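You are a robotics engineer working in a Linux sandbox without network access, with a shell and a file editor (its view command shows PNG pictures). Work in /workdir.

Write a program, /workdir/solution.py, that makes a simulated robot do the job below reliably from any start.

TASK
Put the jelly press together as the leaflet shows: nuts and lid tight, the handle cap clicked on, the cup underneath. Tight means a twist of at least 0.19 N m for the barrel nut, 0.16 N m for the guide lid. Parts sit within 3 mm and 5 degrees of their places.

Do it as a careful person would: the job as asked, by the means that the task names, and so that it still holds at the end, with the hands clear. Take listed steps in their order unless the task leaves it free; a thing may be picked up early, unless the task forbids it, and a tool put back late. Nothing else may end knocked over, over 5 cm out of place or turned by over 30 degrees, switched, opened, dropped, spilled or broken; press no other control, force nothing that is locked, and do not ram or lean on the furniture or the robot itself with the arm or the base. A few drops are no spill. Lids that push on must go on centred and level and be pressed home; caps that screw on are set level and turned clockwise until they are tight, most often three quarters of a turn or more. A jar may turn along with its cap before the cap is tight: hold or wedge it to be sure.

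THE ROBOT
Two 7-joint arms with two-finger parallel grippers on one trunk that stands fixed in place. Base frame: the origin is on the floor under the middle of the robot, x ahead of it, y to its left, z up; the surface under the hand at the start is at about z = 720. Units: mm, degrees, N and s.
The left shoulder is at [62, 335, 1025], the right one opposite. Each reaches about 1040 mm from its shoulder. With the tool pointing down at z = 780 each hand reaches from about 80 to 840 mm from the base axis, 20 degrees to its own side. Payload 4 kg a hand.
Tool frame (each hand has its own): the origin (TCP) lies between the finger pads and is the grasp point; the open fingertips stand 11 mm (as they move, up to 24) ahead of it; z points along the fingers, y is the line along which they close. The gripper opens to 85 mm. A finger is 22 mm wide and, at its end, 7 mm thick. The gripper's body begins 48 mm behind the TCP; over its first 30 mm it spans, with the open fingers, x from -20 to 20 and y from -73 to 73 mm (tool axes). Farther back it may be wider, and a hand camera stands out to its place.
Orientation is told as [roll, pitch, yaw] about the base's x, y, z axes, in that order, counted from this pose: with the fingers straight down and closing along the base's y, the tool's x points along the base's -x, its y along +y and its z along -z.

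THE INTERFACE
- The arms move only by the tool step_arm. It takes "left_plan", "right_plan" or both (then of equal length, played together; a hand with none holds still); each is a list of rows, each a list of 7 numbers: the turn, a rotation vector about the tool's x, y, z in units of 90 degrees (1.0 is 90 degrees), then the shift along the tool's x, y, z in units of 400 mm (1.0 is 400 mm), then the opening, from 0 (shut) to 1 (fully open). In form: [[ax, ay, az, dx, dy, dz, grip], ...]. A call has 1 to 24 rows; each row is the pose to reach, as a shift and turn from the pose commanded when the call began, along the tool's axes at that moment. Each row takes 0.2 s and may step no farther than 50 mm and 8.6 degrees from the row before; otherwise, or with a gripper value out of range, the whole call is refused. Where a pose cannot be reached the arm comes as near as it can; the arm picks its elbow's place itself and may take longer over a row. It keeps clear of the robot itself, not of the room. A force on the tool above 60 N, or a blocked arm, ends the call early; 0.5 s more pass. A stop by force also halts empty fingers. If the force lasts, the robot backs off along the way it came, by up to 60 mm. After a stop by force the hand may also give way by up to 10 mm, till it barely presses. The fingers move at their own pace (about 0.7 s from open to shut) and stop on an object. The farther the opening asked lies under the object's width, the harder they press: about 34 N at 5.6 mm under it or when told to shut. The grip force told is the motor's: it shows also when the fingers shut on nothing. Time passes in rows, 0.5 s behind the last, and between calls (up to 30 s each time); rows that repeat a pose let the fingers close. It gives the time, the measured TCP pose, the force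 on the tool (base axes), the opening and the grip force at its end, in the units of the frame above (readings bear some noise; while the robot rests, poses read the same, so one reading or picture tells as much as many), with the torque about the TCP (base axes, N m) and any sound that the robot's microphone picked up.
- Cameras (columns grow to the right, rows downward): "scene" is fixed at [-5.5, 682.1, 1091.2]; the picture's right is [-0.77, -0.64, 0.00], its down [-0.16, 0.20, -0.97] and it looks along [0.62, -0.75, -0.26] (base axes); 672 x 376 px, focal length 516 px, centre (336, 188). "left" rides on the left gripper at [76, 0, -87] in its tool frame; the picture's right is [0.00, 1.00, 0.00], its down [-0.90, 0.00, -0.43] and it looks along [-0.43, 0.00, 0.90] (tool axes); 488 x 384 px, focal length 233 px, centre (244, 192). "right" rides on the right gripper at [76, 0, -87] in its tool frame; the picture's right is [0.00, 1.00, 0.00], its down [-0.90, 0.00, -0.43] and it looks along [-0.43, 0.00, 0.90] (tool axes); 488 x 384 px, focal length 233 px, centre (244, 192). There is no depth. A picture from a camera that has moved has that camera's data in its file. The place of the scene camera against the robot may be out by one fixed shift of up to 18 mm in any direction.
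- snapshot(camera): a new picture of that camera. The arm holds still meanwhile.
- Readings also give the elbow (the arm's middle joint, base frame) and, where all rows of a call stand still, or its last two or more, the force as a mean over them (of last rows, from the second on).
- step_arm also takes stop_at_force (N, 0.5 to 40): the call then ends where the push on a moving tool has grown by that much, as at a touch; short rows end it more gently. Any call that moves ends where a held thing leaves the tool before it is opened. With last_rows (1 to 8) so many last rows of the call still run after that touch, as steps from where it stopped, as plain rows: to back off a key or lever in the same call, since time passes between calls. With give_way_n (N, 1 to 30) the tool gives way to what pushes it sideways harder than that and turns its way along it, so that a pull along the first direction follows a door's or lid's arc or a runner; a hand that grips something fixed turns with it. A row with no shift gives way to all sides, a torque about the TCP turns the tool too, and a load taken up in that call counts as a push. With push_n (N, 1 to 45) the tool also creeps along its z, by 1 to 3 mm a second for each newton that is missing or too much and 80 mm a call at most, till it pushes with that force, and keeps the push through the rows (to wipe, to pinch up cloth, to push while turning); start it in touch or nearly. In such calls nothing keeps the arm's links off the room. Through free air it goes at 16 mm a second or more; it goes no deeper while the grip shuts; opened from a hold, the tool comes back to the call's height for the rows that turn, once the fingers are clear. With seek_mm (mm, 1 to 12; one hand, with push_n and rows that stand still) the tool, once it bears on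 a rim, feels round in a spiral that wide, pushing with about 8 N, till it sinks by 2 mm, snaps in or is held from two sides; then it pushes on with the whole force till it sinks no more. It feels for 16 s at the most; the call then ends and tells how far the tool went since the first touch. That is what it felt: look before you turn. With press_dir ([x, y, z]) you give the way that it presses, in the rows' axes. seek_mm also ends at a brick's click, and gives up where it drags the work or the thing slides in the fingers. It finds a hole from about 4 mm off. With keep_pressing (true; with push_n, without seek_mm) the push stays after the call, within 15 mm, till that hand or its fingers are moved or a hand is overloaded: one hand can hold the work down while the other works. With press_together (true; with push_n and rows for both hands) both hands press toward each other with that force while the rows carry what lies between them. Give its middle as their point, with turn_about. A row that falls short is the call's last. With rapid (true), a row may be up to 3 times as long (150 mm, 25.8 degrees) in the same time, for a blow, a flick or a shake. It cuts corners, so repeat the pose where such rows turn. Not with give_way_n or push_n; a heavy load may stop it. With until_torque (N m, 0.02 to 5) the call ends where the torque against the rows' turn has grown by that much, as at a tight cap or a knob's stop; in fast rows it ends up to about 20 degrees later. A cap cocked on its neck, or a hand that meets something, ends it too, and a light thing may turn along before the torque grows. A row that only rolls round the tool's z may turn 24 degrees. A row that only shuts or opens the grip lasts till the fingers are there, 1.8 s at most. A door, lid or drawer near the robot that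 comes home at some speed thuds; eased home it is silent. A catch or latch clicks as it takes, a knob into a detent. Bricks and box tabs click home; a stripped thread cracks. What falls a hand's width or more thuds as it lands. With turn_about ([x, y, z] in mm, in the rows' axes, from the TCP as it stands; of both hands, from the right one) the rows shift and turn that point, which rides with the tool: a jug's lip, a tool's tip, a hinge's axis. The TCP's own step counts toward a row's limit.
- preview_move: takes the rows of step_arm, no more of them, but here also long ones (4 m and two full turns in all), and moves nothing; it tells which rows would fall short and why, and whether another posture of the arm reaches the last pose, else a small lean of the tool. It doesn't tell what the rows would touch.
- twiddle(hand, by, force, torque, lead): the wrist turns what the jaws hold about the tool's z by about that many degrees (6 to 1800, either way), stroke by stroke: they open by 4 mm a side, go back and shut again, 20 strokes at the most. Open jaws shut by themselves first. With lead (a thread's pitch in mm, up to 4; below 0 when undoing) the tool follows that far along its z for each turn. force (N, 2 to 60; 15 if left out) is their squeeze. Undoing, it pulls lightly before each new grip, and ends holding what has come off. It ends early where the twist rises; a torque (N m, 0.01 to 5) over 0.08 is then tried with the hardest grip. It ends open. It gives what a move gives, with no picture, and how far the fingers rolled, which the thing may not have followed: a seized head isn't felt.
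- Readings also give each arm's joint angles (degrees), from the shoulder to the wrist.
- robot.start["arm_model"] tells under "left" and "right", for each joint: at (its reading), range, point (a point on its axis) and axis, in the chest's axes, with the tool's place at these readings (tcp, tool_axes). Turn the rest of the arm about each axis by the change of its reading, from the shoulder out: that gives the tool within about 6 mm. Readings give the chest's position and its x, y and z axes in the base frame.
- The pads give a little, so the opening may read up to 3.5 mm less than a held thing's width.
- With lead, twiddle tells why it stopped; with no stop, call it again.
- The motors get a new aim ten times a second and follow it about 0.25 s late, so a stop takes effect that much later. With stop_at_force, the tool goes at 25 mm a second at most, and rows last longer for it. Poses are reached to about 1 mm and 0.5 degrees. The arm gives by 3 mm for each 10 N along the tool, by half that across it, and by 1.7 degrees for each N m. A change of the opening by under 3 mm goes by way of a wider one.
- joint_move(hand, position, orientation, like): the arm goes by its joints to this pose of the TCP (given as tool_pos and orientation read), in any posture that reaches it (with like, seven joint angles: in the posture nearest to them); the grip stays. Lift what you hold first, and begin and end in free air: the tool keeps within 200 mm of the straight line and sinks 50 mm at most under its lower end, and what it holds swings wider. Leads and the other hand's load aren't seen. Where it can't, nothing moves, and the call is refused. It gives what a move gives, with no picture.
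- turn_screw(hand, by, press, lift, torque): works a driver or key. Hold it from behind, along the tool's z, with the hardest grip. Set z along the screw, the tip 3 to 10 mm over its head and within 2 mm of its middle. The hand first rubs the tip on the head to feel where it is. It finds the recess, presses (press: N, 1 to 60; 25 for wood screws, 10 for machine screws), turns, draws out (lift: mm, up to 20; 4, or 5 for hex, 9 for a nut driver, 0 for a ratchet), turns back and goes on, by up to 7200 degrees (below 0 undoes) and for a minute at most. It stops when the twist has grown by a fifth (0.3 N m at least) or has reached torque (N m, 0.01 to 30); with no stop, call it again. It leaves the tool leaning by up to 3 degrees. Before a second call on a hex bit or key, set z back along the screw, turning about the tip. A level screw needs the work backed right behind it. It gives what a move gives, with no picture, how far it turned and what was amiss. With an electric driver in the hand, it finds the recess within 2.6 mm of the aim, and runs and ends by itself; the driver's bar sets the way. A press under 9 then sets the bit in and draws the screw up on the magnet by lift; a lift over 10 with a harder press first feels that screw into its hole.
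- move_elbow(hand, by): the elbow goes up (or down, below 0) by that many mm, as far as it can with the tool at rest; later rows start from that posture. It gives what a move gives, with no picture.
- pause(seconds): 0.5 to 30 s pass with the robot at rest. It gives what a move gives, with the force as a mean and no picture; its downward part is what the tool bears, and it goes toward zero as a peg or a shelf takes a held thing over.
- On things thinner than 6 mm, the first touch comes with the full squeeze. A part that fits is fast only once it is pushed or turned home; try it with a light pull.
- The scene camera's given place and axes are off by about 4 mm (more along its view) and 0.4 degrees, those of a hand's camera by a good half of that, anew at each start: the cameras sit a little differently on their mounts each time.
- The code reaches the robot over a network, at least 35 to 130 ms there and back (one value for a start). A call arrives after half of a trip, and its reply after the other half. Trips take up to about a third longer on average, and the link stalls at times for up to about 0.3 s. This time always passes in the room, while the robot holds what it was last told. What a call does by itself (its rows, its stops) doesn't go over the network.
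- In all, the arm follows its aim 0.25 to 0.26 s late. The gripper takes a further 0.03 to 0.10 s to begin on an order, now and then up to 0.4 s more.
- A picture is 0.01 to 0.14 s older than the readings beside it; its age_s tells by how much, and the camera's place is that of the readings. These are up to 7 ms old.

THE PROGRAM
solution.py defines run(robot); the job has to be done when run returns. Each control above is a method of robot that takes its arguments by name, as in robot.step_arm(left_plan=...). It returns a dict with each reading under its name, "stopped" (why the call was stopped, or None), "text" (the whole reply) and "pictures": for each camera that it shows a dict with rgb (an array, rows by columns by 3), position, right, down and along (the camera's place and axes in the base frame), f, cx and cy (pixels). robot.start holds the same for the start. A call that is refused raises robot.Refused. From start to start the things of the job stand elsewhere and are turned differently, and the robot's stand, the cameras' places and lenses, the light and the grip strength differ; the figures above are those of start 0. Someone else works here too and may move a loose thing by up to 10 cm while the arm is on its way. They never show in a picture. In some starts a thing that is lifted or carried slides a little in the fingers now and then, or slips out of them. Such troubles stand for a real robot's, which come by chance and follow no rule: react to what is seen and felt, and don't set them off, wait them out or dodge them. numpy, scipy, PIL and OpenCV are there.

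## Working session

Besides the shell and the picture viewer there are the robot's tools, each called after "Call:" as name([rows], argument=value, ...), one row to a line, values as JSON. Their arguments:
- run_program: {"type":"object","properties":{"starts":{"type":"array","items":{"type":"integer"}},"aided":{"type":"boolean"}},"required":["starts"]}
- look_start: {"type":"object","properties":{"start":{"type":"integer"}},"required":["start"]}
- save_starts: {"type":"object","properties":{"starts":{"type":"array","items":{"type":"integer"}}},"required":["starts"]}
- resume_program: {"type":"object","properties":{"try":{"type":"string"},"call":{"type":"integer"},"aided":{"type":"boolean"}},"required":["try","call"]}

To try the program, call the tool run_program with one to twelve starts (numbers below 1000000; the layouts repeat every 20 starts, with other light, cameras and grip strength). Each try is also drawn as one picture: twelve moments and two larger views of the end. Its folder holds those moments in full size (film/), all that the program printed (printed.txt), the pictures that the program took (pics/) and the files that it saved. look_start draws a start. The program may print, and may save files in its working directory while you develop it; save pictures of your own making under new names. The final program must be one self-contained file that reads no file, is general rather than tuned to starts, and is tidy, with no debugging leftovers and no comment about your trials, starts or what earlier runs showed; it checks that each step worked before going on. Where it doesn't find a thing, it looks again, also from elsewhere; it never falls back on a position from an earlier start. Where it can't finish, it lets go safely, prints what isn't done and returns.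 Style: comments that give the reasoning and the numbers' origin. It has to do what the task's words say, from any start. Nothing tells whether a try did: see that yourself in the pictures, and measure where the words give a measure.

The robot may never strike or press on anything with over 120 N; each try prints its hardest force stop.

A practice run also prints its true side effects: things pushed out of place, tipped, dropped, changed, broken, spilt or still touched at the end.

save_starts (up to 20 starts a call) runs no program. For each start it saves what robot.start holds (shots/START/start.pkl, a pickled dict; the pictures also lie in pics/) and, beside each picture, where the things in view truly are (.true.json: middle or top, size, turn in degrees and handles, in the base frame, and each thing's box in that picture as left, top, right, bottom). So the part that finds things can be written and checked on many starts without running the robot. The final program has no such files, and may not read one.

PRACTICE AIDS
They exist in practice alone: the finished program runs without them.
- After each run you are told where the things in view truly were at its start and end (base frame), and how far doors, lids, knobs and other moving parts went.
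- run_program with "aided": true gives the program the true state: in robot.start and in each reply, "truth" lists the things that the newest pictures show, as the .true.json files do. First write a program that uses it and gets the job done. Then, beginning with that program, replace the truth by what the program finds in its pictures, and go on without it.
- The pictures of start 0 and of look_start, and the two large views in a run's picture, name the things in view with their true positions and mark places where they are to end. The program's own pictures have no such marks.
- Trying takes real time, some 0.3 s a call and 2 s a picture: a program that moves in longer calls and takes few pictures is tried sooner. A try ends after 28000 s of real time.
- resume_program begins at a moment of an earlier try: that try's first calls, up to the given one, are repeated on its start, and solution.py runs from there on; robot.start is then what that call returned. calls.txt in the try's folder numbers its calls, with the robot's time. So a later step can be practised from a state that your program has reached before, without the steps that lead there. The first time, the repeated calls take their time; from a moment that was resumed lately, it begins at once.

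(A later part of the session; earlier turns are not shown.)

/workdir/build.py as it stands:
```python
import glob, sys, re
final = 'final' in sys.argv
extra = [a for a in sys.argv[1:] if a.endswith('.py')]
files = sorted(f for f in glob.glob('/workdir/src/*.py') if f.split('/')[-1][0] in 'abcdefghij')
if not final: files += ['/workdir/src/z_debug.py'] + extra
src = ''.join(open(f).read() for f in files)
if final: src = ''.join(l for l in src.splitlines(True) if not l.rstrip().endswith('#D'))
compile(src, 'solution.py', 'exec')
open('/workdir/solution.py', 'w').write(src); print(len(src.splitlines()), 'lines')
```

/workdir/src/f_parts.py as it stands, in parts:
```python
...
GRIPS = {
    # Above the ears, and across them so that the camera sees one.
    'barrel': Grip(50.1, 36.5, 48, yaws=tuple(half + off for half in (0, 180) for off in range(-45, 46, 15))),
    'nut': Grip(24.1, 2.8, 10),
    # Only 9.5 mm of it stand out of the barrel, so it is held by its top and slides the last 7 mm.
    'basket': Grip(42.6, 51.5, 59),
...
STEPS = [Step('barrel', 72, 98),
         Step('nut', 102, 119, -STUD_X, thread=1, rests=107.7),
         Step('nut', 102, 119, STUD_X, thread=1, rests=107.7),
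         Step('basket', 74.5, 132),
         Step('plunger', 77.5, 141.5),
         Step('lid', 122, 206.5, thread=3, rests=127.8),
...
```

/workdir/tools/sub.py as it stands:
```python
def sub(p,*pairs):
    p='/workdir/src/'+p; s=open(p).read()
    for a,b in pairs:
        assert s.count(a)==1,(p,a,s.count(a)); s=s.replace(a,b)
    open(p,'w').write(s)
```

Call:
run_program(starts=[0,1,3,5,7,9,11,12,13,16,18,19], aided=true)

```text
start 0: the program ran to its end; ended at 672 s after 390 calls; force stops 0; side effects: none; picture: runs/016_start0/film.png
truly, at the start (base frame, mm): press stand middle [500.0, 68.0, 779.0], turned -90.0 degrees; catch cup middle [318.0, -54.0, 741.0], turned -17.0 degrees; press barrel middle [525.0, 244.0, 750.0], turned -3.0 degrees; pierced basket middle [354.0, 228.0, 753.0], turned -80.0 degrees; plunger middle [614.0, 166.0, 784.0], turned 71.0 degrees; handle bar middle [345.0, 103.0, 727.0], turned -81.0 degrees; barrel nut middle [634.0, 40.0, 728.0], turned -12.0 degrees; barrel nut middle [287.0, 45.0, 728.0], turned -151.0 degrees; guide lid middle [565.0, -86.0, 736.0], turned 63.0 degrees; handle cap middle [605.0, 113.0, 728.0], turned 19.0 degrees; address label middle [618.0, 376.0, 795.0], turned -90.0 degrees; red tape gun middle [422.0, 373.0, 749.0], turned 2.0 degrees; label feeder middle [651.0, 376.0, 757.0], turned -90.0 degrees; brown carton right wall middle [447.0, 546.0, 724.0], turned to 2.0 degrees (shut 90.0, open 0.0); brown carton back wall middle [447.0, 576.0, 731.0], turned to 178.0 degrees (shut 90.0, open 0.0); brown carton back top flap middle [572.0, 576.0, 731.0], turned to 0.0 degrees (shut 90.0, open 0.0)
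truly, at the end (base frame, mm): press stand middle [500.0, 68.0, 779.0], turned -90.0 degrees; catch cup middle [464.0, 68.0, 755.0], turned -90.0 degrees; press barrel middle [490.0, 69.0, 822.0], turned -90.0 degrees; plunger middle [490.0, 68.0, 862.0], turned 64.0 degrees; handle bar middle [490.0, 68.0, 910.0], turned -90.0 degrees; barrel nut middle [490.0, 133.0, 830.0], turned -26.0 degrees; barrel nut middle [490.0, 3.0, 830.0], turned -171.0 degrees; guide lid middle [490.0, 69.0, 858.0], turned 73.0 degrees; handle cap middle [490.0, 68.0, 925.0], turned 14.0 degrees; red tape gun middle [422.0, 373.0, 749.0], turned 2.0 degrees; address label middle [618.0, 376.0, 795.0], turned -90.0 degrees
truly, parts that move: brown carton right wall turns from 90 (shut) to 0 (open) degrees: 2 at the start, 2 to 2 on the way, 2 at the end; brown carton back wall turns from 90 (shut) to 0 (open) degrees: 178 at the start, 178 to 178 on the way, 178 at the end; brown carton back top flap turns from 90 (shut) to 0 (open) degrees: 0 at the start, 0 to 0 on the way, 0 at the end; brown carton right bottom flap turns from 90 (shut) to 0 (open) degrees: -0 at the start, -0 to -0 on the way, -0 at the end; brown carton back bottom flap turns from 90 (shut) to 0 (open) degrees: 0 at the start, 0 to 0 on the way, 0 at the end; brown carton right top flap turns from 90 (shut) to 0 (open) degrees: -0 at the start, -0 to -0 on the way, -0 at the end

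start 1: the program ran to its end; ended at 764 s after 445 calls; force stops 0; side effects: none; picture: runs/016_start1/film.png
truly, at the start (base frame, mm): press stand middle [578.0, 13.0, 779.0], turned -135.0 degrees; catch cup middle [419.0, -51.0, 741.0], turned 130.0 degrees; press barrel middle [728.0, 92.0, 750.0], turned -57.0 degrees; pierced basket middle [543.0, 153.0, 753.0], turned -101.0 degrees; plunger middle [594.0, -163.0, 784.0], turned 75.0 degrees; handle bar middle [488.0, 215.0, 727.0], turned -145.0 degrees; barrel nut middle [602.0, 234.0, 728.0], turned -164.0 degrees; barrel nut middle [402.0, 87.0, 728.0], turned -84.0 degrees; guide lid middle [508.0, -150.0, 736.0], turned 42.0 degrees; handle cap middle [351.0, 44.0, 728.0], turned 104.0 degrees; leaflet middle [775.0, -170.0, 853.0], turned -135.0 degrees; red tape gun middle [739.0, 284.0, 749.0], turned -43.0 degrees
truly, at the end (base frame, mm): press stand middle [578.0, 13.0, 779.0], turned -135.0 degrees; catch cup middle [550.0, 41.0, 755.0], turned -135.0 degrees; press barrel middle [572.0, 19.0, 822.0], turned -135.0 degrees; plunger middle [572.0, 19.0, 862.0], turned 100.0 degrees; handle bar middle [572.0, 19.0, 910.0], turned -135.0 degrees; barrel nut middle [617.0, 66.0, 830.0], turned 156.0 degrees; barrel nut middle [525.0, -26.0, 830.0], turned -106.0 degrees; guide lid middle [572.0, 19.0, 858.0], turned 48.0 degrees; handle cap middle [572.0, 19.0, 925.0], turned 109.0 degrees
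truly, parts that move: brown carton back top flap turns from 90 (shut) to 0 (open) degrees: 0 at the start, 0 to 0 on the way, 0 at the end; brown carton back wall turns from 90 (shut) to 0 (open) degrees: 178 at the start, 178 to 178 on the way, 178 at the end; brown carton right bottom flap turns from 90 (shut) to 0 (open) degrees: -0 at the start, -0 to -0 on the way, -0 at the end; brown carton back bottom flap turns from 90 (shut) to 0 (open) degrees: 0 at the start, 0 to 0 on the way, 0 at the end; brown carton right wall turns from 90 (shut) to 0 (open) degrees: 2 at the start, 2 to 2 on the way, 2 at the end

start 3: the program ran to its end; ended at 730 s after 408 calls; force stops 0; side effects: none; picture: runs/016_start3/film.png
truly, at the start (base frame, mm): press stand middle [568.0, 15.0, 779.0], turned 94.0 degrees; catch cup middle [411.0, -147.0, 741.0], turned 78.0 degrees; press barrel middle [547.0, 200.0, 750.0], turned -5.0 degrees; pierced basket middle [366.0, 208.0, 753.0], turned -120.0 degrees; plunger middle [531.0, -146.0, 784.0], turned -110.0 degrees; handle bar middle [372.0, 44.0, 727.0], turned -88.0 degrees; barrel nut middle [420.0, -13.0, 728.0], turned -126.0 degrees; barrel nut middle [445.0, 119.0, 728.0], turned -100.0 degrees; guide lid middle [698.0, -171.0, 736.0], turned -80.0 degrees; handle cap middle [362.0, -54.0, 728.0], turned -137.0 degrees; red tape gun middle [471.0, 323.0, 749.0], turned 2.0 degrees; address label middle [668.0, 326.0, 795.0], turned -90.0 degrees; label feeder middle [701.0, 326.0, 757.0], turned -90.0 degrees; brown carton right wall middle [497.0, 496.0, 724.0], turned to 2.0 degrees (shut 90.0, open 0.0); brown carton right top flap middle [618.0, 496.0, 724.0], turned to -0.0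 degrees (shut 90.0, open 0.0); brown carton back wall middle [497.0, 526.0, 731.0], turned to 178.0 degrees (shut 90.0, open 0.0)
truly, at the end (base frame, mm): press stand middle [568.0, 16.0, 779.0], turned 95.0 degrees; catch cup middle [607.0, 18.0, 755.0], turned 95.0 degrees; press barrel middle [577.0, 16.0, 822.0], turned -85.0 degrees; handle bar middle [578.0, 16.0, 910.0], turned -86.0 degrees; barrel nut middle [572.0, 81.0, 830.0], turned -132.0 degrees; guide lid middle [577.0, 16.0, 858.0], turned -63.0 degrees; brown carton right bottom flap middle [375.0, 496.0, 724.0], turned to -0.0 degrees (shut 90.0, open 0.0); brown carton back bottom flap middle [371.0, 526.0, 731.0], turned to 0.0 degrees (shut 90.0, open 0.0); red tape gun middle [471.0, 323.0, 749.0], turned 2.0 degrees; brown carton back wall middle [497.0, 526.0, 731.0], turned to 178.0 degrees (shut 90.0, open 0.0)
truly, parts that move: brown carton right wall turns from 90 (shut) to 0 (open) degrees: 2 at the start, 2 to 2 on the way, 2 at the end; brown carton right top flap turns from 90 (shut) to 0 (open) degrees: -0 at the start, -0 to -0 on the way, -0 at the end; brown carton back wall turns from 90 (shut) to 0 (open) degrees: 178 at the start, 178 to 178 on the way, 178 at the end; brown carton right bottom flap turns from 90 (shut) to 0 (open) degrees: -0 at the start, -0 to -0 on the way, -0 at the end; brown carton back bottom flap turns from 90 (shut) to 0 (open) degrees: 0 at the start, 0 to 0 on the way, 0 at the end; brown carton left bottom flap turns from 90 (shut) to 0 (open) degrees: 0 at the start, 0 to 0 on the way, 0 at the end; brown carton back top flap turns from 90 (shut) to 0 (open) degrees: 0 at the start, 0 to 0 on the way, 0 at the end

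start 5: the program crashed; ended at 83 s after 48 calls; force stops 0; side effects: none; picture: runs/016_start5/film.png
truly, at the start (base frame, mm): press stand middle [544.0, 57.0, 779.0], turned 179.0 degrees; catch cup middle [314.0, -35.0, 741.0], turned -4.0 degrees; press barrel middle [575.0, 223.0, 750.0], turned -27.0 degrees; pierced basket middle [378.0, 113.0, 753.0], turned 146.0 degrees; plunger middle [404.0, -54.0, 784.0], turned 56.0 degrees; handle bar middle [284.0, 91.0, 727.0], turned -94.0 degrees; barrel nut middle [355.0, 202.0, 728.0], turned 45.0 degrees; barrel nut middle [437.0, -120.0, 728.0], turned -57.0 degrees; guide lid middle [588.0, -83.0, 736.0], turned 35.0 degrees; handle cap middle [308.0, 229.0, 728.0], turned -38.0 degrees; red tape gun middle [422.0, 373.0, 749.0], turned 2.0 degrees; address label middle [618.0, 376.0, 795.0], turned -90.0 degrees
truly, at the end (base frame, mm): press stand middle [544.0, 57.0, 779.0], turned 179.0 degrees; catch cup middle [314.0, -35.0, 741.0], turned -4.0 degrees; press barrel middle [575.0, 223.0, 750.0], turned -27.0 degrees; pierced basket middle [378.0, 113.0, 753.0], turned 146.0 degrees; plunger middle [404.0, -54.0, 784.0], turned 56.0 degrees; handle bar middle [284.0, 91.0, 727.0], turned -94.0 degrees; barrel nut middle [355.0, 202.0, 728.0], turned 45.0 degrees; barrel nut middle [437.0, -120.0, 728.0], turned -57.0 degrees; guide lid middle [588.0, -83.0, 736.0], turned 35.0 degrees; handle cap middle [308.0, 229.0, 728.0], turned -38.0 degrees; leaflet middle [777.0, 77.0, 853.0], turned -93.0 degrees; address label middle [618.0, 376.0, 795.0], turned -90.0 degrees; red tape gun middle [422.0, 373.0, 749.0], turned 2.0 degrees; label feeder middle [651.0,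 376.0, 757.0], turned -90.0 degrees
truly, parts that move: brown carton right wall turns from 90 (shut) to 0 (open) degrees: 2 at the start, 2 to 2 on the way, 2 at the end; brown carton back wall turns from 90 (shut) to 0 (open) degrees: 178 at the start, 178 to 178 on the way, 178 at the end; brown carton right bottom flap turns from 90 (shut) to 0 (open) degrees: -0 at the start, -0 to -0 on the way, -0 at the end; brown carton back bottom flap turns from 90 (shut) to 0 (open) degrees: 0 at the start, 0 to 0 on the way, 0 at the end
Traceback (most recent call last):
  File "solution.py", line 1210, in run
    job.work()
    ~~~~~~~~^^
  File "solution.py", line 1192, in work
    self.survey()
    ~~~~~~~~~~~^^
  File "solution.py", line 882, in survey
    views += self.look_round(right, self.stand.pose.p) + self.look_round(left, self.stand.pose.p)
                                                         ~~~~~~~~~~~~~~~^^^^^^^^^^^^^^^^^^^^^^^^^
  File "solution.py", line 868, in look_round
    self.travel(arm, arm.within_reach(goal))
    ~~~~~~~~~~~^^^^^^^^^^^^^^^^^^^^^^^^^^^^^
  File "solution.py", line 840, in travel
    check(arm.move(way[0], 25) or arm.play(way[1:], opening), 'on the way')
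    ~~~~~^^^^^^^^^^^^^^^^^^^^^^^^^^^^^^^^^^^^^^^^^^^^^^^^^^^^^^^^^^^^^^^^^^
  File "solution.py", line 812, in check
    raise Trouble(f'{doing}: {stopped}')
<run_path>.Trouble: on the way: the arm fell short

start 7: the program ran to its end; ended at 722 s after 410 calls; force stops 0; side effects: none; picture: runs/016_start7/film.png
truly, at the start (base frame, mm): press stand middle [500.0, 18.0, 779.0], turned -90.0 degrees; catch cup middle [330.0, -124.0, 741.0], turned 126.0 degrees; press barrel middle [534.0, 182.0, 750.0], turned 154.0 degrees; pierced basket middle [334.0, 170.0, 753.0], turned -30.0 degrees; plunger middle [494.0, -154.0, 784.0], turned 76.0 degrees; handle bar middle [351.0, -7.0, 727.0], turned 25.0 degrees; barrel nut middle [360.0, 79.0, 728.0], turned -25.0 degrees; barrel nut middle [419.0, 185.0, 728.0], turned 60.0 degrees; guide lid middle [576.0, -155.0, 736.0], turned 85.0 degrees; handle cap middle [420.0, -172.0, 728.0], turned -33.0 degrees; address label middle [618.0, 326.0, 795.0], turned -90.0 degrees; red tape gun middle [421.0, 323.0, 749.0], turned 2.0 degrees; label feeder middle [651.0, 326.0, 757.0], turned -90.0 degrees; leaflet middle [738.0, 31.0, 853.0], turned -93.0 degrees; brown carton right wall middle [447.0, 496.0, 724.0], turned to 2.0 degrees (shut 90.0, open 0.0); brown carton right top flap middle [568.0, 496.0, 724.0], turned to -0.0 degrees (shut 90.0, open 0.0)
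truly, at the end (base frame, mm): press stand middle [500.0, 18.0, 779.0], turned -90.0 degrees; catch cup middle [330.0, -124.0, 741.0], turned 126.0 degrees; press barrel middle [490.0, 19.0, 822.0], turned 90.0 degrees; plunger middle [490.0, 19.0, 862.0], turned 97.0 degrees; handle bar middle [351.0, -7.0, 727.0], turned 25.0 degrees; barrel nut middle [490.0, -47.0, 830.0], turned -60.0 degrees; barrel nut middle [490.0, 83.0, 830.0], turned 19.0 degrees; guide lid middle [490.0, 19.0, 858.0], turned 95.0 degrees; handle cap middle [420.0, -172.0, 728.0], turned -33.0 degrees; red tape gun middle [421.0, 323.0, 749.0], turned 2.0 degrees; brown carton right wall middle [447.0, 496.0, 724.0], turned to 2.0 degrees (shut 90.0, open 0.0); brown carton back wall middle [447.0, 526.0, 731.0], turned to 178.0 degrees (shut 90.0, open 0.0); address label middle [618.0, 326.0, 795.0], turned -90.0 degrees; brown carton back top flap middle [572.0, 526.0, 731.0], turned to 0.0 degrees (shut 90.0, open 0.0)
truly, parts that move: brown carton right wall turns from 90 (shut) to 0 (open) degrees: 2 at the start, 2 to 2 on the way, 2 at the end; brown carton right top flap turns from 90 (shut) to 0 (open) degrees: -0 at the start, -0 to -0 on the way, -0 at the end; brown carton back wall turns from 90 (shut) to 0 (open) degrees: 178 at the start, 178 to 178 on the way, 178 at the end; brown carton right bottom flap turns from 90 (shut) to 0 (open) degrees: -0 at the start, -0 to -0 on the way, -0 at the end; brown carton back bottom flap turns from 90 (shut) to 0 (open) degrees: 0 at the start, 0 to 0 on the way, 0 at the end; brown carton back top flap turns from 90 (shut) to 0 (open) degrees: 0 at the start, 0 to 0 on the way, 0 at the end
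the fingers read 0 mm on the bar
the fingers read 0 mm on the bar
the fingers read 0 mm on the bar

start 9: the program ran to its end; ended at 822 s after 506 calls; force stops 0; side effects: none; picture: runs/016_start9/film.png
truly, at the start (base frame, mm): press stand middle [504.0, 135.0, 779.0], turned -79.0 degrees; catch cup middle [334.0, -18.0, 741.0], turned -128.0 degrees; press barrel middle [474.0, 290.0, 750.0], turned 0.0 degrees; pierced basket middle [316.0, 317.0, 753.0], turned -85.0 degrees; plunger middle [436.0, -23.0, 784.0], turned 164.0 degrees; handle bar middle [361.0, 106.0, 727.0], turned -76.0 degrees; barrel nut middle [630.0, 103.0, 728.0], turned 0.0 degrees; barrel nut middle [320.0, 242.0, 728.0], turned 155.0 degrees; guide lid middle [573.0, -34.0, 736.0], turned -69.0 degrees; handle cap middle [361.0, 190.0, 728.0], turned 127.0 degrees; red tape gun middle [421.0, 423.0, 749.0], turned 2.0 degrees; address label middle [618.0, 426.0, 795.0], turned -90.0 degrees; label feeder middle [651.0, 426.0, 757.0], turned -90.0 degrees; leaflet middle [769.0, 128.0, 853.0], turned -90.0 degrees; brown carton right wall middle [447.0, 596.0, 724.0], turned to 2.0 degrees (shut 90.0, open 0.0)
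truly, at the end (base frame, mm): press stand middle [503.0, 135.0, 779.0], turned -79.0 degrees; catch cup middle [467.0, 127.0, 755.0], turned -79.0 degrees; press barrel middle [493.0, 132.0, 822.0], turned -80.0 degrees; plunger middle [493.0, 133.0, 862.0], turned -159.0 degrees; handle bar middle [493.0, 133.0, 910.0], turned -79.0 degrees; barrel nut middle [506.0, 69.0, 830.0], turned -24.0 degrees; barrel nut middle [481.0, 197.0, 830.0], turned 130.0 degrees; guide lid middle [493.0, 132.0, 858.0], turned -47.0 degrees; handle cap middle [493.0, 133.0, 925.0], turned 128.0 degrees; red tape gun middle [421.0, 423.0, 749.0], turned 2.0 degrees; brown carton right bottom flap middle [325.0, 596.0, 724.0], turned to -0.0 degrees (shut 90.0, open 0.0); address label middle [618.0, 426.0, 795.0], turned -90.0 degrees; brown carton back bottom flap middle [321.0, 626.0, 731.0], turned to 0.0 degrees (shut 90.0, open 0.0); brown carton right wall middle [447.0, 596.0, 724.0], turned to 2.0 degrees (shut 90.0, open 0.0); brown carton back wall middle [447.0, 626.0, 731.0], turned to 178.0 degrees (shut 90.0, open 0.0)
truly, parts that move: brown carton right wall turns from 90 (shut) to 0 (open) degrees: 2 at the start, 2 to 2 on the way, 2 at the end; brown carton right bottom flap turns from 90 (shut) to 0 (open) degrees: -0 at the start, -0 to -0 on the way, -0 at the end; brown carton back bottom flap turns from 90 (shut) to 0 (open) degrees: 0 at the start, 0 to 0 on the way, 0 at the end; brown carton back wall turns from 90 (shut) to 0 (open) degrees: 178 at the start, 178 to 178 on the way, 178 at the end; brown carton right top flap turns from 90 (shut) to 0 (open) degrees: -0 at the start, -0 to -0 on the way, -0 at the end
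carrying the barrel: stopped in row 4 (left hand): the held thing left the tool; the commanded pose is now the measured one
the fingers read 0 mm on the cup
the cup is no longer where it was

start 11: the program ran to its end; ended at 814 s after 458 calls; force stops 0; side effects: none; picture: runs/016_start11/film.png
truly, at the start (base frame, mm): press stand middle [584.0, 99.0, 779.0], turned -90.0 degrees; catch cup middle [436.0, -40.0, 741.0], turned 33.0 degrees; press barrel middle [588.0, -42.0, 750.0], turned -6.0 degrees; pierced basket middle [454.0, 175.0, 753.0], turned 178.0 degrees; plunger middle [733.0, -15.0, 784.0], turned 27.0 degrees; handle bar middle [558.0, 267.0, 727.0], turned 9.0 degrees; barrel nut middle [397.0, 139.0, 728.0], turned -67.0 degrees; barrel nut middle [644.0, 304.0, 728.0], turned 174.0 degrees; guide lid middle [668.0, 234.0, 736.0], turned -96.0 degrees; handle cap middle [477.0, 238.0, 728.0], turned -141.0 degrees; red tape gun middle [522.0, 423.0, 749.0], turned 2.0 degrees; address label middle [718.0, 426.0, 795.0], turned -90.0 degrees; label feeder middle [751.0, 426.0, 757.0], turned -90.0 degrees
truly, at the end (base frame, mm): press stand middle [584.0, 99.0, 779.0], turned -90.0 degrees; catch cup middle [543.0, 100.0, 755.0], turned -90.0 degrees; press barrel middle [573.0, 99.0, 822.0], turned -90.0 degrees; plunger middle [573.0, 99.0, 862.0], turned 38.0 degrees; handle bar middle [573.0, 98.0, 910.0], turned -90.0 degrees; barrel nut middle [574.0, 34.0, 830.0], turned -102.0 degrees; barrel nut middle [574.0, 164.0, 830.0], turned 141.0 degrees; guide lid middle [573.0, 99.0, 858.0], turned -105.0 degrees; handle cap middle [573.0, 99.0, 925.0], turned -150.0 degrees; red tape gun middle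 [522.0, 423.0, 749.0], turned 2.0 degrees; brown carton back bottom flap middle [422.0, 626.0, 731.0], turned to 0.0 degrees (shut 90.0, open 0.0)
truly, parts that move: brown carton right bottom flap turns from 90 (shut) to 0 (open) degrees: -0 at the start, -0 to -0 on the way, -0 at the end; brown carton back bottom flap turns from 90 (shut) to 0 (open) degrees: 0 at the start, 0 to 0 on the way, 0 at the end; brown carton back top flap turns from 90 (shut) to 0 (open) degrees: 0 at the start, 0 to 0 on the way, 0 at the end; brown carton back wall turns from 90 (shut) to 0 (open) degrees: 178 at the start, 178 to 178 on the way, 178 at the end; brown carton right top flap turns from 90 (shut) to 0 (open) degrees: -0 at the start, -0 to -0 on the way, -0 at the end

start 12: the program ran to its end; ended at 681 s after 360 calls; force stops 0; side effects: none; picture: runs/016_start12/film.png
truly, at the start (base frame, mm): press stand middle [638.0, 119.0, 779.0], turned -83.0 degrees; catch cup middle [479.0, -29.0, 741.0], turned -86.0 degrees; press barrel middle [645.0, 295.0, 750.0], turned -9.0 degrees; pierced basket middle [470.0, 170.0, 753.0], turned 145.0 degrees; plunger middle [392.0, 175.0, 784.0], turned -39.0 degrees; handle bar middle [404.0, 80.0, 727.0], turned 29.0 degrees; barrel nut middle [455.0, 295.0, 728.0], turned -136.0 degrees; barrel nut middle [480.0, 91.0, 728.0], turned 16.0 degrees; guide lid middle [635.0, -50.0, 736.0], turned -173.0 degrees; handle cap middle [435.0, 248.0, 728.0], turned 19.0 degrees; red tape gun middle [522.0, 423.0, 749.0], turned 2.0 degrees; address label middle [718.0, 426.0, 795.0], turned -90.0 degrees; brown carton right bottom flap middle [426.0, 596.0, 724.0], turned to -0.0 degrees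 (shut 90.0, open 0.0); brown carton right wall middle [547.0, 596.0, 724.0], turned to 2.0 degrees (shut 90.0, open 0.0); label feeder middle [751.0, 426.0, 757.0], turned -90.0 degrees; brown carton back bottom flap middle [422.0, 626.0, 731.0], turned to 0.0 degrees (shut 90.0, open 0.0)
truly, at the end (base frame, mm): press stand middle [638.0, 119.0, 779.0], turned -83.0 degrees; catch cup middle [479.0, -29.0, 741.0], turned -86.0 degrees; press barrel middle [628.0, 117.0, 822.0], turned -83.0 degrees; pierced basket middle [627.0, 117.0, 828.0], turned 145.0 degrees; plunger middle [628.0, 117.0, 862.0], turned -44.0 degrees; handle bar middle [404.0, 80.0, 727.0], turned 29.0 degrees; barrel nut middle [636.0, 53.0, 830.0], turned 170.0 degrees; barrel nut middle [620.0, 182.0, 830.0], turned 11.0 degrees; guide lid middle [635.0, -50.0, 736.0], turned -173.0 degrees; handle cap middle [435.0, 248.0, 728.0], turned 19.0 degrees; red tape gun middle [522.0, 423.0, 749.0], turned 2.0 degrees; brown carton right bottom flap middle [426.0, 596.0, 724.0], turned to -0.0 degrees (shut 90.0, open 0.0); brown carton back bottom flap middle [422.0, 626.0, 731.0], turned to 0.0 degrees (shut 90.0, open 0.0)
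truly, parts that move: brown carton right bottom flap turns from 90 (shut) to 0 (open) degrees: -0 at the start, -0 to -0 on the way, -0 at the end; brown carton right wall turns from 90 (shut) to 0 (open) degrees: 2 at the start, 2 to 2 on the way, 2 at the end; brown carton back bottom flap turns from 90 (shut) to 0 (open) degrees: 0 at the start, 0 to 0 on the way, 0 at the end; brown carton right top flap turns from 90 (shut) to 0 (open) degrees: -0 at the start, -0 to -0 on the way, -0 at the end; brown carton back top flap turns from 90 (shut) to 0 (open) degrees: 0 at the start, 0 to 0 on the way, 0 at the end; brown carton back wall turns from 90 (shut) to 0 (open) degrees: 178 at the start, 178 to 178 on the way, 178 at the end
the plunger stays 3 mm above its seat
the plunger cannot be found
on the way: the arm fell short

start 13: the program ran to its end; ended at 690 s after 384 calls; force stops 0; side effects: none; picture: runs/016_start13/film.png
truly, at the start (base frame, mm): press stand middle [628.0, 129.0, 779.0], turned -88.0 degrees; catch cup middle [469.0, -30.0, 741.0], turned -90.0 degrees; press barrel middle [641.0, 297.0, 750.0], turned 1.0 degrees; pierced basket middle [435.0, 310.0, 753.0], turned -167.0 degrees; plunger middle [503.0, 49.0, 784.0], turned -67.0 degrees; handle bar middle [416.0, 65.0, 727.0], turned 95.0 degrees; barrel nut middle [504.0, 304.0, 728.0], turned -34.0 degrees; barrel nut middle [616.0, -48.0, 728.0], turned 112.0 degrees; guide lid middle [700.0, -15.0, 736.0], turned -178.0 degrees; handle cap middle [505.0, 150.0, 728.0], turned -88.0 degrees; red tape gun middle [522.0, 423.0, 749.0], turned 2.0 degrees; address label middle [718.0, 426.0, 795.0], turned -90.0 degrees; label feeder middle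 [751.0, 426.0, 757.0], turned -90.0 degrees; brown carton right bottom flap middle [426.0, 596.0, 724.0], turned to -0.0 degrees (shut 90.0, open 0.0); brown carton right wall middle [547.0, 596.0, 724.0], turned to 2.0 degrees (shut 90.0, open 0.0); brown carton back wall middle [547.0, 626.0, 731.0], turned to 178.0 degrees (shut 90.0, open 0.0)
truly, at the end (base frame, mm): press stand middle [624.0, 131.0, 779.0], turned -85.0 degrees; catch cup middle [469.0, -30.0, 741.0], turned -90.0 degrees; press barrel middle [613.0, 131.0, 822.0], turned -86.0 degrees; pierced basket middle [614.0, 131.0, 828.0], turned -173.0 degrees; plunger middle [614.0, 131.0, 862.0], turned -53.0 degrees; handle bar middle [416.0, 65.0, 727.0], turned 95.0 degrees; barrel nut middle [608.0, 195.0, 830.0], turned -65.0 degrees; barrel nut middle [619.0, 65.0, 830.0], turned 97.0 degrees; guide lid middle [613.0, 131.0, 858.0], turned -170.0 degrees; handle cap middle [505.0, 150.0, 728.0], turned -88.0 degrees; red tape gun middle [522.0, 423.0, 749.0], turned 2.0 degrees; brown carton right bottom flap middle [426.0, 596.0, 724.0], turned to -0.0 degrees (shut 90.0, open 0.0); brown carton back bottom flap middle [422.0, 626.0, 731.0], turned to 0.0 degrees (shut 90.0, open 0.0)
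truly, parts that move: brown carton right bottom flap turns from 90 (shut) to 0 (open) degrees: -0 at the start, -0 to -0 on the way, -0 at the end; brown carton right wall turns from 90 (shut) to 0 (open) degrees: 2 at the start, 2 to 2 on the way, 2 at the end; brown carton back wall turns from 90 (shut) to 0 (open) degrees: 178 at the start, 178 to 178 on the way, 178 at the end; brown carton back bottom flap turns from 90 (shut) to 0 (open) degrees: 0 at the start, 0 to 0 on the way, 0 at the end; brown carton right top flap turns from 90 (shut) to 0 (open) degrees: -0 at the start, -0 to -0 on the way, -0 at the end
on the way: the arm fell short
the lid cannot be found
the lid cannot be found

start 16: the program ran to its end; ended at 805 s after 450 calls; force stops 0; side effects: none; picture: runs/016_start16/film.png
truly, at the start (base frame, mm): press stand middle [518.0, 22.0, 779.0], turned -173.0 degrees; catch cup middle [358.0, -136.0, 741.0], turned -92.0 degrees; press barrel middle [428.0, 182.0, 750.0], turned -159.0 degrees; pierced basket middle [363.0, 30.0, 753.0], turned 135.0 degrees; plunger middle [491.0, -122.0, 784.0], turned 96.0 degrees; handle bar middle [441.0, -138.0, 727.0], turned 89.0 degrees; barrel nut middle [293.0, 50.0, 728.0], turned -156.0 degrees; barrel nut middle [315.0, 105.0, 728.0], turned -23.0 degrees; guide lid middle [585.0, -154.0, 736.0], turned 26.0 degrees; handle cap middle [396.0, -67.0, 728.0], turned 156.0 degrees; address label middle [618.0, 326.0, 795.0], turned -90.0 degrees; red tape gun middle [422.0, 323.0, 749.0], turned 2.0 degrees; label feeder middle [651.0, 326.0, 757.0], turned -90.0 degrees; leaflet middle [748.0, 37.0, 853.0], turned -90.0 degrees; brown carton right wall middle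 [447.0, 496.0, 724.0], turned to 2.0 degrees (shut 90.0, open 0.0); brown carton right top flap middle [568.0, 496.0, 724.0], turned to -0.0 degrees (shut 90.0, open 0.0)
truly, at the end (base frame, mm): press stand middle [518.0, 22.0, 779.0], turned -173.0 degrees; catch cup middle [514.0, 60.0, 755.0], turned -173.0 degrees; press barrel middle [516.0, 31.0, 822.0], turned -173.0 degrees; plunger middle [516.0, 31.0, 862.0], turned 100.0 degrees; handle bar middle [516.0, 31.0, 910.0], turned -1.0 degrees; barrel nut middle [453.0, 24.0, 830.0], turned 177.0 degrees; barrel nut middle [582.0, 39.0, 830.0], turned -44.0 degrees; guide lid middle [516.0, 31.0, 858.0], turned 55.0 degrees; handle cap middle [516.0, 31.0, 925.0], turned 162.0 degrees; red tape gun middle [422.0, 323.0, 749.0], turned 2.0 degrees; brown carton right bottom flap middle [326.0, 496.0, 724.0], turned to -0.0 degrees (shut 90.0, open 0.0); brown carton back bottom flap middle [322.0, 526.0, 731.0], turned to 0.0 degrees (shut 90.0, open 0.0); brown carton back wall middle [447.0, 526.0, 731.0], turned to 178.0 degrees (shut 90.0, open 0.0); address label middle [618.0, 326.0, 795.0], turned -90.0 degrees; brown carton back top flap middle [572.0, 526.0, 731.0], turned to 0.0 degrees (shut 90.0, open 0.0); brown carton left bottom flap middle [326.0, 696.0, 728.0], turned to 0.0 degrees (shut 90.0, open 0.0)
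truly, parts that move: brown carton right wall turns from 90 (shut) to 0 (open) degrees: 2 at the start, 2 to 2 on the way, 2 at the end; brown carton right top flap turns from 90 (shut) to 0 (open) degrees: -0 at the start, -0 to -0 on the way, -0 at the end; brown carton back wall turns from 90 (shut) to 0 (open) degrees: 178 at the start, 178 to 178 on the way, 178 at the end; brown carton right bottom flap turns from 90 (shut) to 0 (open) degrees: -0 at the start, -0 to -0 on the way, -0 at the end; brown carton back bottom flap turns from 90 (shut) to 0 (open) degrees: 0 at the start, 0 to 0 on the way, 0 at the end; brown carton back top flap turns from 90 (shut) to 0 (open) degrees: 0 at the start, 0 to 0 on the way, 0 at the end; brown carton left bottom flap turns from 90 (shut) to 0 (open) degrees: 0 at the start, 0 to 0 on the way, 0 at the end
the basket is no longer where it was

start 18: the program ran to its end; ended at 713 s after 445 calls; force stops 0; side effects: none; picture: runs/016_start18/film.png
truly, at the start (base frame, mm): press stand middle [450.0, -32.0, 779.0], turned -90.0 degrees; catch cup middle [296.0, -143.0, 741.0], turned -95.0 degrees; press barrel middle [477.0, 135.0, 750.0], turned 18.0 degrees; pierced basket middle [263.0, 153.0, 753.0], turned -24.0 degrees; plunger middle [425.0, -184.0, 784.0], turned 31.0 degrees; handle bar middle [265.0, -22.0, 727.0], turned -84.0 degrees; barrel nut middle [572.0, -56.0, 728.0], turned 155.0 degrees; barrel nut middle [336.0, -74.0, 728.0], turned 131.0 degrees; guide lid middle [554.0, -174.0, 736.0], turned 49.0 degrees; handle cap middle [576.0, 14.0, 728.0], turned 178.0 degrees; address label middle [568.0, 276.0, 795.0], turned -90.0 degrees; leaflet middle [719.0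, -28.0, 853.0], turned -90.0 degrees; red tape gun middle [371.0, 273.0, 749.0], turned 2.0 degrees; label feeder middle [601.0, 276.0, 757.0], turned -90.0 degrees
truly, at the end (base frame, mm): press stand middle [449.0, -32.0, 779.0], turned -90.0 degrees; catch cup middle [413.0, -32.0, 755.0], turned -90.0 degrees; press barrel middle [439.0, -31.0, 822.0], turned -90.0 degrees; plunger middle [440.0, -32.0, 862.0], turned 70.0 degrees; handle bar middle [439.0, -31.0, 910.0], turned -90.0 degrees; barrel nut middle [439.0, -97.0, 830.0], turned 134.0 degrees; barrel nut middle [440.0, 33.0, 830.0], turned 111.0 degrees; guide lid middle [439.0, -31.0, 858.0], turned 80.0 degrees; handle cap middle [440.0, -32.0, 925.0], turned -172.0 degrees; brown carton back bottom flap middle [271.0, 476.0, 731.0], turned to 0.0 degrees (shut 90.0, open 0.0); brown carton back wall middle [397.0, 476.0, 731.0], turned to 178.0 degrees (shut 90.0, open 0.0); brown carton right bottom flap middle [275.0, 446.0, 724.0], turned to -0.0 degrees (shut 90.0, open 0.0); brown carton right wall middle [397.0, 446.0, 724.0], turned to 2.0 degrees (shut 90.0, open 0.0); red tape gun middle [371.0, 273.0, 749.0], turned 2.0 degrees; address label middle [568.0, 276.0, 795.0], turned -90.0 degrees; brown carton back top flap middle [522.0, 476.0, 731.0], turned to 0.0 degrees (shut 90.0, open 0.0)
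truly, parts that move: brown carton right wall turns from 90 (shut) to 0 (open) degrees: 2 at the start, 2 to 2 on the way, 2 at the end; brown carton right bottom flap turns from 90 (shut) to 0 (open) degrees: -0 at the start, -0 to -0 on the way, -0 at the end; brown carton back wall turns from 90 (shut) to 0 (open) degrees: 178 at the start, 178 to 178 on the way, 178 at the end; brown carton back top flap turns from 90 (shut) to 0 (open) degrees: 0 at the start, 0 to 0 on the way, 0 at the end; brown carton right top flap turns from 90 (shut) to 0 (open) degrees: -0 at the start, -0 to -0 on the way, -0 at the end; brown carton back bottom flap turns from 90 (shut) to 0 (open) degrees: 0 at the start, 0 to 0 on the way, 0 at the end

start 19: the program ran to its end; ended at 754 s after 439 calls; force stops 0; side effects: none; picture: runs/016_start19/film.png
truly, at the start (base frame, mm): press stand middle [576.0, 17.0, 779.0], turned -138.0 degrees; catch cup middle [375.0, 35.0, 741.0], turned 118.0 degrees; press barrel middle [699.0, 139.0, 750.0], turned -56.0 degrees; pierced basket middle [601.0, 252.0, 753.0], turned 54.0 degrees; plunger middle [736.0, -27.0, 784.0], turned 73.0 degrees; handle bar middle [444.0, 115.0, 727.0], turned 149.0 degrees; barrel nut middle [422.0, -37.0, 728.0], turned 40.0 degrees; barrel nut middle [506.0, 191.0, 728.0], turned -27.0 degrees; guide lid middle [570.0, -196.0, 736.0], turned 46.0 degrees; handle cap middle [477.0, 155.0, 728.0], turned 19.0 degrees; leaflet middle [796.0, -184.0, 853.0], turned -136.0 degrees
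truly, at the end (base frame, mm): press stand middle [576.0, 18.0, 779.0], turned -138.0 degrees; catch cup middle [552.0, 45.0, 755.0], turned -138.0 degrees; press barrel middle [570.0, 25.0, 822.0], turned -138.0 degrees; plunger middle [570.0, 25.0, 862.0], turned 78.0 degrees; handle bar middle [570.0, 24.0, 910.0], turned -139.0 degrees; barrel nut middle [521.0, -19.0, 830.0], turned 21.0 degrees; barrel nut middle [618.0, 69.0, 830.0], turned -56.0 degrees; guide lid middle [570.0, 25.0, 858.0], turned 70.0 degrees; handle cap middle [570.0, 25.0, 925.0], turned 1.0 degrees
truly, parts that move: brown carton right top flap turns from 90 (shut) to 0 (open) degrees: -0 at the start, -0 to -0 on the way, -0 at the end; brown carton back wall turns from 90 (shut) to 0 (open) degrees: 178 at the start, 178 to 178 on the way, 178 at the end; brown carton right wall turns from 90 (shut) to 0 (open) degrees: 2 at the start, 2 to 2 on the way, 2 at the end; brown carton right bottom flap turns from 90 (shut) to 0 (open) degrees: -0 at the start, -0 to -0 on the way, -0 at the end; brown carton back bottom flap turns from 90 (shut) to 0 (open) degrees: 0 at the start, 0 to 0 on the way, 0 at the end; brown carton back top flap turns from 90 (shut) to 0 (open) degrees: 0 at the start, 0 to 0 on the way, 0 at the end
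```

```bash
cd /workdir
f(){ grep -v " pic " runs/016_start$1/log.txt | grep -v -E "found|stroke|preview" | cut -c1-210; }
echo == 9; f 9 | sed -n '3,14p;/cup/p' ; echo == 7; f 7 | grep -A4 -E "^ *[0-9]+ bar " | head -8; echo == 11; f 11 | tail -8; echo == 12; f 12 | tail -12; echo == 13; f 13 | tail -26
```

```text
== 9
   88 barrel left at [474. 290. 720.] yaw -45 to -124 pitch 0
  105   sees barrel 0.51 [ 0.  -0.4  0. ] err[ 0.2 -0.4  0. ] yaw0.1
  111   sees barrel 0.54 [-0.3 -0.3  0. ] err[-0.1 -0.7  0. ] yaw-0.4
  113   grip 49.5 42.6 [ 0.4 -0.  58.1]
  115 TROUBLE carrying the barrel: stopped in row 4 (left hand): the held thing left the tool; the commanded pose is now the measured one [('left', array([475.1, 289.8, 843. ]), 0.2), ('right', array([ 330.9, -
  135 barrel left at [475. 292. 720.] yaw -129 to 146 pitch 0
  139   sees barrel 0.64 [-0.4  0.   0. ] err[-0.2  0.   0. ] yaw0.4
  146   sees barrel 0.65 [-0.  -0.2  0. ] err[-0.2 -0.2  0. ] yaw0.5
  147   grip 49.7 42.9 [-0.1  0.  58.6]
  152   hold 0.35 0.61 shift [-0.4  0.   0.1] turn [ 0.   0.4 -5. ] true err[0.1 0.4 0.8] yaw5.9 stand 0.67 err[-0.5 -0.4  0.5] yaw-0.1
  161   lowered barrel short 0.6 xy [-0.1 -0.2] [ 1.5  0.3 -2.2] stopped in row 16 (left hand): the force on the tool changed by as muc
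  165   placed barrel 0.61 0.68 [-0.2 -0.6 -1. ] -0.9 true err[-0.6  0.5  0. ] yaw0.9
  693 cup right at [355. -35. 720.] yaw -38 to 11 pitch -14
  700   sees cup 0.65 [0.6 0.7 0. ] err[-0.2 -0.6  0. ] yaw1.0
  704   sees cup 0.72 [-0.1  0.5  0. ] err[-0.3 -0.1  0. ] yaw1.0
  706 TROUBLE the fingers read 0 mm on the cup [('left', array([ 329.6,  418.9, 1079.3]), 84.9), ('right', array([ 309.7, -105.6,  866.7]), 0.0)]
  721 cup left at [355. -34. 720.] yaw -38 to 11 pitch -14
  731   sees cup 0.67 [ 0.6 -0.6  0. ] err[-0.1 -0.9  0. ] yaw0.7
  736   sees cup 0.0 [-2.4 -4.8  0. ] err[-95.5  25.3   0. ] yaw0.7
  736 TROUBLE the cup is no longer where it was [('left', array([295. ,  10.6, 772.4]), 27.0), ('right', array([ 330.7, -420. , 1081.1]), 85.4)]
  768 cup left at [448. -66. 720.] yaw -38 to 11 pitch -14
  779   sees cup 0.66 [ 0.6 -0.2  0. ] err[ 0.  -1.4  0. ] yaw0.4
  786   sees cup 0.64 [-0.1 -0.4  0. ] err[ 0.1 -1.6  0. ] yaw-0.1
  807   lowered cup short -0.0 xy [ 0.2 -0.6] [0.  0.7 3. ] 
  813   placed cup 0.5 0.55 [-0.  -0.1 -0. ] 0.3 true err[0.2 0.5 0. ] yaw-0.1
== 7
  606 bar left at [351.  -6. 720.] yaw 25 to 90 pitch 0
  614   sees bar 0.8 [ 0.3 -0.1  0. ] err[0.7 0.5 0. ] yaw-0.6
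  619   sees bar 0.8 [-0.4 -0.5  0. ] err[ 0.3 -0.   0. ] yaw-0.5
  620   grip 0.0 27.2 [ 45.1  -0.  114.1]
  620 TROUBLE the fingers read 0 mm on the bar [('left', array([352.4,  48.4, 833.2]), 0.0), ('right', array([ 329.5, -419.3, 1080.7]), 85.0)]
  654 bar left at [351.  -7. 720.] yaw 25 to 90 pitch 0
  662   sees bar 0.78 [ 0.4 -0.1  0. ] err[0.8 0.3 0. ] yaw-0.6
  668   sees bar 0.8 [-0.3 -0.4  0. ] err[ 0.5 -0.1  0. ] yaw-0.5
== 11
  759 cup right at [421. -18. 720.] yaw 123 to 0 pitch -14
  765   sees cup 0.58 [0.5 0.8 0. ] err[-0.2  0.3  0. ] yaw-0.5
  773   sees cup 0.61 [-1.   0.2  0. ] err[-1.   0.6  0. ] yaw0.0
  774   grip 13.9 35.5 [-61.    0.   68.6]
  783   hold 0.47 0.45 shift [-0.9  0.  -0.8] turn [0.  1.4 0. ] true err[1.4 0.1 0.4] yaw-0.4 stand 0.0 err[-0.2 -0.1  0.5] yaw-0.1
  799   lowered cup short -0.1 xy [-1.6  0.5] [ 0.2 -0.2  0. ] stopped in row 7 (right hand): the force on the tool changed by as muc
  805   placed cup 0.57 0.53 [-0.  -0.2 -0.4] -1.1 true err[ 4.1 -1.   0. ] yaw-0.1
  805 END 9 
== 12
  489   placed basket 0.65 0.67 [ 0.2 -0.2  1.1] -0.0 true err[-0.1 -0.4  0. ]
  489 plunger left at [391. 175. 720.] yaw 120 to 117 pitch 0
  494   sees plunger 0.66 [ 0.  -0.3  0. ] err[-0.5 -0.5  0.5]
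  500   sees plunger 0.69 [0.5 0.4 0. ] err[ 0.  -0.1  0.5]
  501   grip 9.8 42.7 [-0.2 -0.  99.7]
  506   hold 0.58 0.59 shift [-1.2  0.   2.7] turn [-0.  -0.6 -0. ] true err[0.1 1.3 0. ] stand 0.69 err[1.1 1.2 0.5] yaw0.1
  518   lowered plunger short 3.5 xy [-0.1 -0.4] [ 0.9 -0.8  0.6] stopped in row 17 (left hand): the force on the tool changed by as muc
  535 press 6 {'seek_mm': 4} None {'stopped': None, 'time': 534.9, 'the left tool went since the first touch': [0.1, 0.0, -0.3]}
  536   lowered plunger short 3.2 xy [-0.1  0.8] [ 0.7  0.2 -0.4] stopped in row 3 (left hand): the force on the tool changed by as much
  536 TROUBLE the plunger stays 3 mm above its seat [('left', array([627.9, 117.4, 900.4]), 9.6), ('right', array([ 329.6, -418.1, 1081.4]), 85.3)]
  673 TROUBLE on the way: the arm fell short [('left', array([612.2, 107.1, 967. ]), 85.3), ('right', array([ 331.1, -420.8, 1081. ]), 85.3)]
  673 END 4 
== 13
  314   lowered nut short 0.2 xy [0.2 0.3] [ 0.7 -0.9  0.3] stopped in row 9 (left hand): the force on the tool changed by as much
  435   twiddle the twist at the wrist rose to the torque asked for 2.0 None
  439   placed nut 0.45 0.47 [ 0.1 -0.1 -0.3] -0.0 true err[-0.2  0.1  0. ]
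  439 basket left at [435. 310. 720.] yaw 135 to 127 pitch 0
  444   sees basket 0.79 [ 0.  -0.8  0. ] err[ 0.2 -0.7  0.5]
  453   sees basket 0.76 [0.7 0.  0. ] err[ 0.9 -0.7  0.5]
  455   grip 42.8 24.4 [ 1.2 -0.  74.5]
  459   hold 0.67 0.66 shift [-0.4 -0.   0.3] turn [-0.   0.2  0. ] true err[-0.  -0.5  0.5] stand 0.71 err[0.4 0.1 0.5] yaw0.0
  469   lowered basket short -1.6 xy [ 0.2 -0.6] [ 0.8  0.6 -1.2] 
  473   placed basket 0.65 0.68 [ 0.2 -0.   1.2] -0.0 true err[ 0.5 -0.9  0. ]
  473 plunger left at [503.  49. 720.] yaw 120 to 132 pitch 0
  477   sees plunger 0.7 [ 0.1 -0.2  0. ] err[ 0.3 -0.6  0.5]
  484   sees plunger 0.71 [ 0.2 -0.   0. ] err[ 0.5 -0.6  0.5]
  486   grip 10.1 24.9 [  0.9  -0.  100.2]
  489   hold 0.67 0.69 shift [0.2 0.  1.2] turn [ 0. -1. -0.] true err[-0.1 -0.1  0.3] stand 0.7 err[0.5 0.4 0.5] yaw0.0
  501   lowered plunger short 0.5 xy [ 1.1 -0. ] [ 0.5 -1.4  0.4] stopped in row 17 (left hand): the force on the tool changed by as muc
  505   placed plunger 0.49 0.62 [ 0.4  0.3 -1.4] -0.0 true err[-0.5  0.1  0. ]
  511 lid right at [700. -15. 720.] yaw -135 to -123 pitch 20
  520   sees lid 0.79 [0.4 0.2 0. ] err[-0.   0.3  0. ]
  526   sees lid 0.67 [-0.4 -0.4  0. ] err[-0.4 -0.1  0. ]
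  528   grip 57.6 24.2 [-6.7 -0.  30.8]
  533   hold 0.69 0.69 shift [-0.  -0.   0.5] turn [-0.   0.1 -0. ] true err[-0.9  0.6  0.3] stand 0.66 err[-0.2  0.8  0.5] yaw0.0
  546   lowered lid short 0.5 xy [-0.3  0.4] [-0.1  2.   0.4] stopped in row 21 (right hand): the force on the tool changed by as mu
  648   twiddle the twist at the wrist rose to the torque asked for 11.0 None
  650 TROUBLE on the way: the arm fell short [('left', array([ 329.5,  418.2, 1081.8]), 84.9), ('right', array([610.8, 126.4, 908.2]), 72.0)]
  683 END 6 
```

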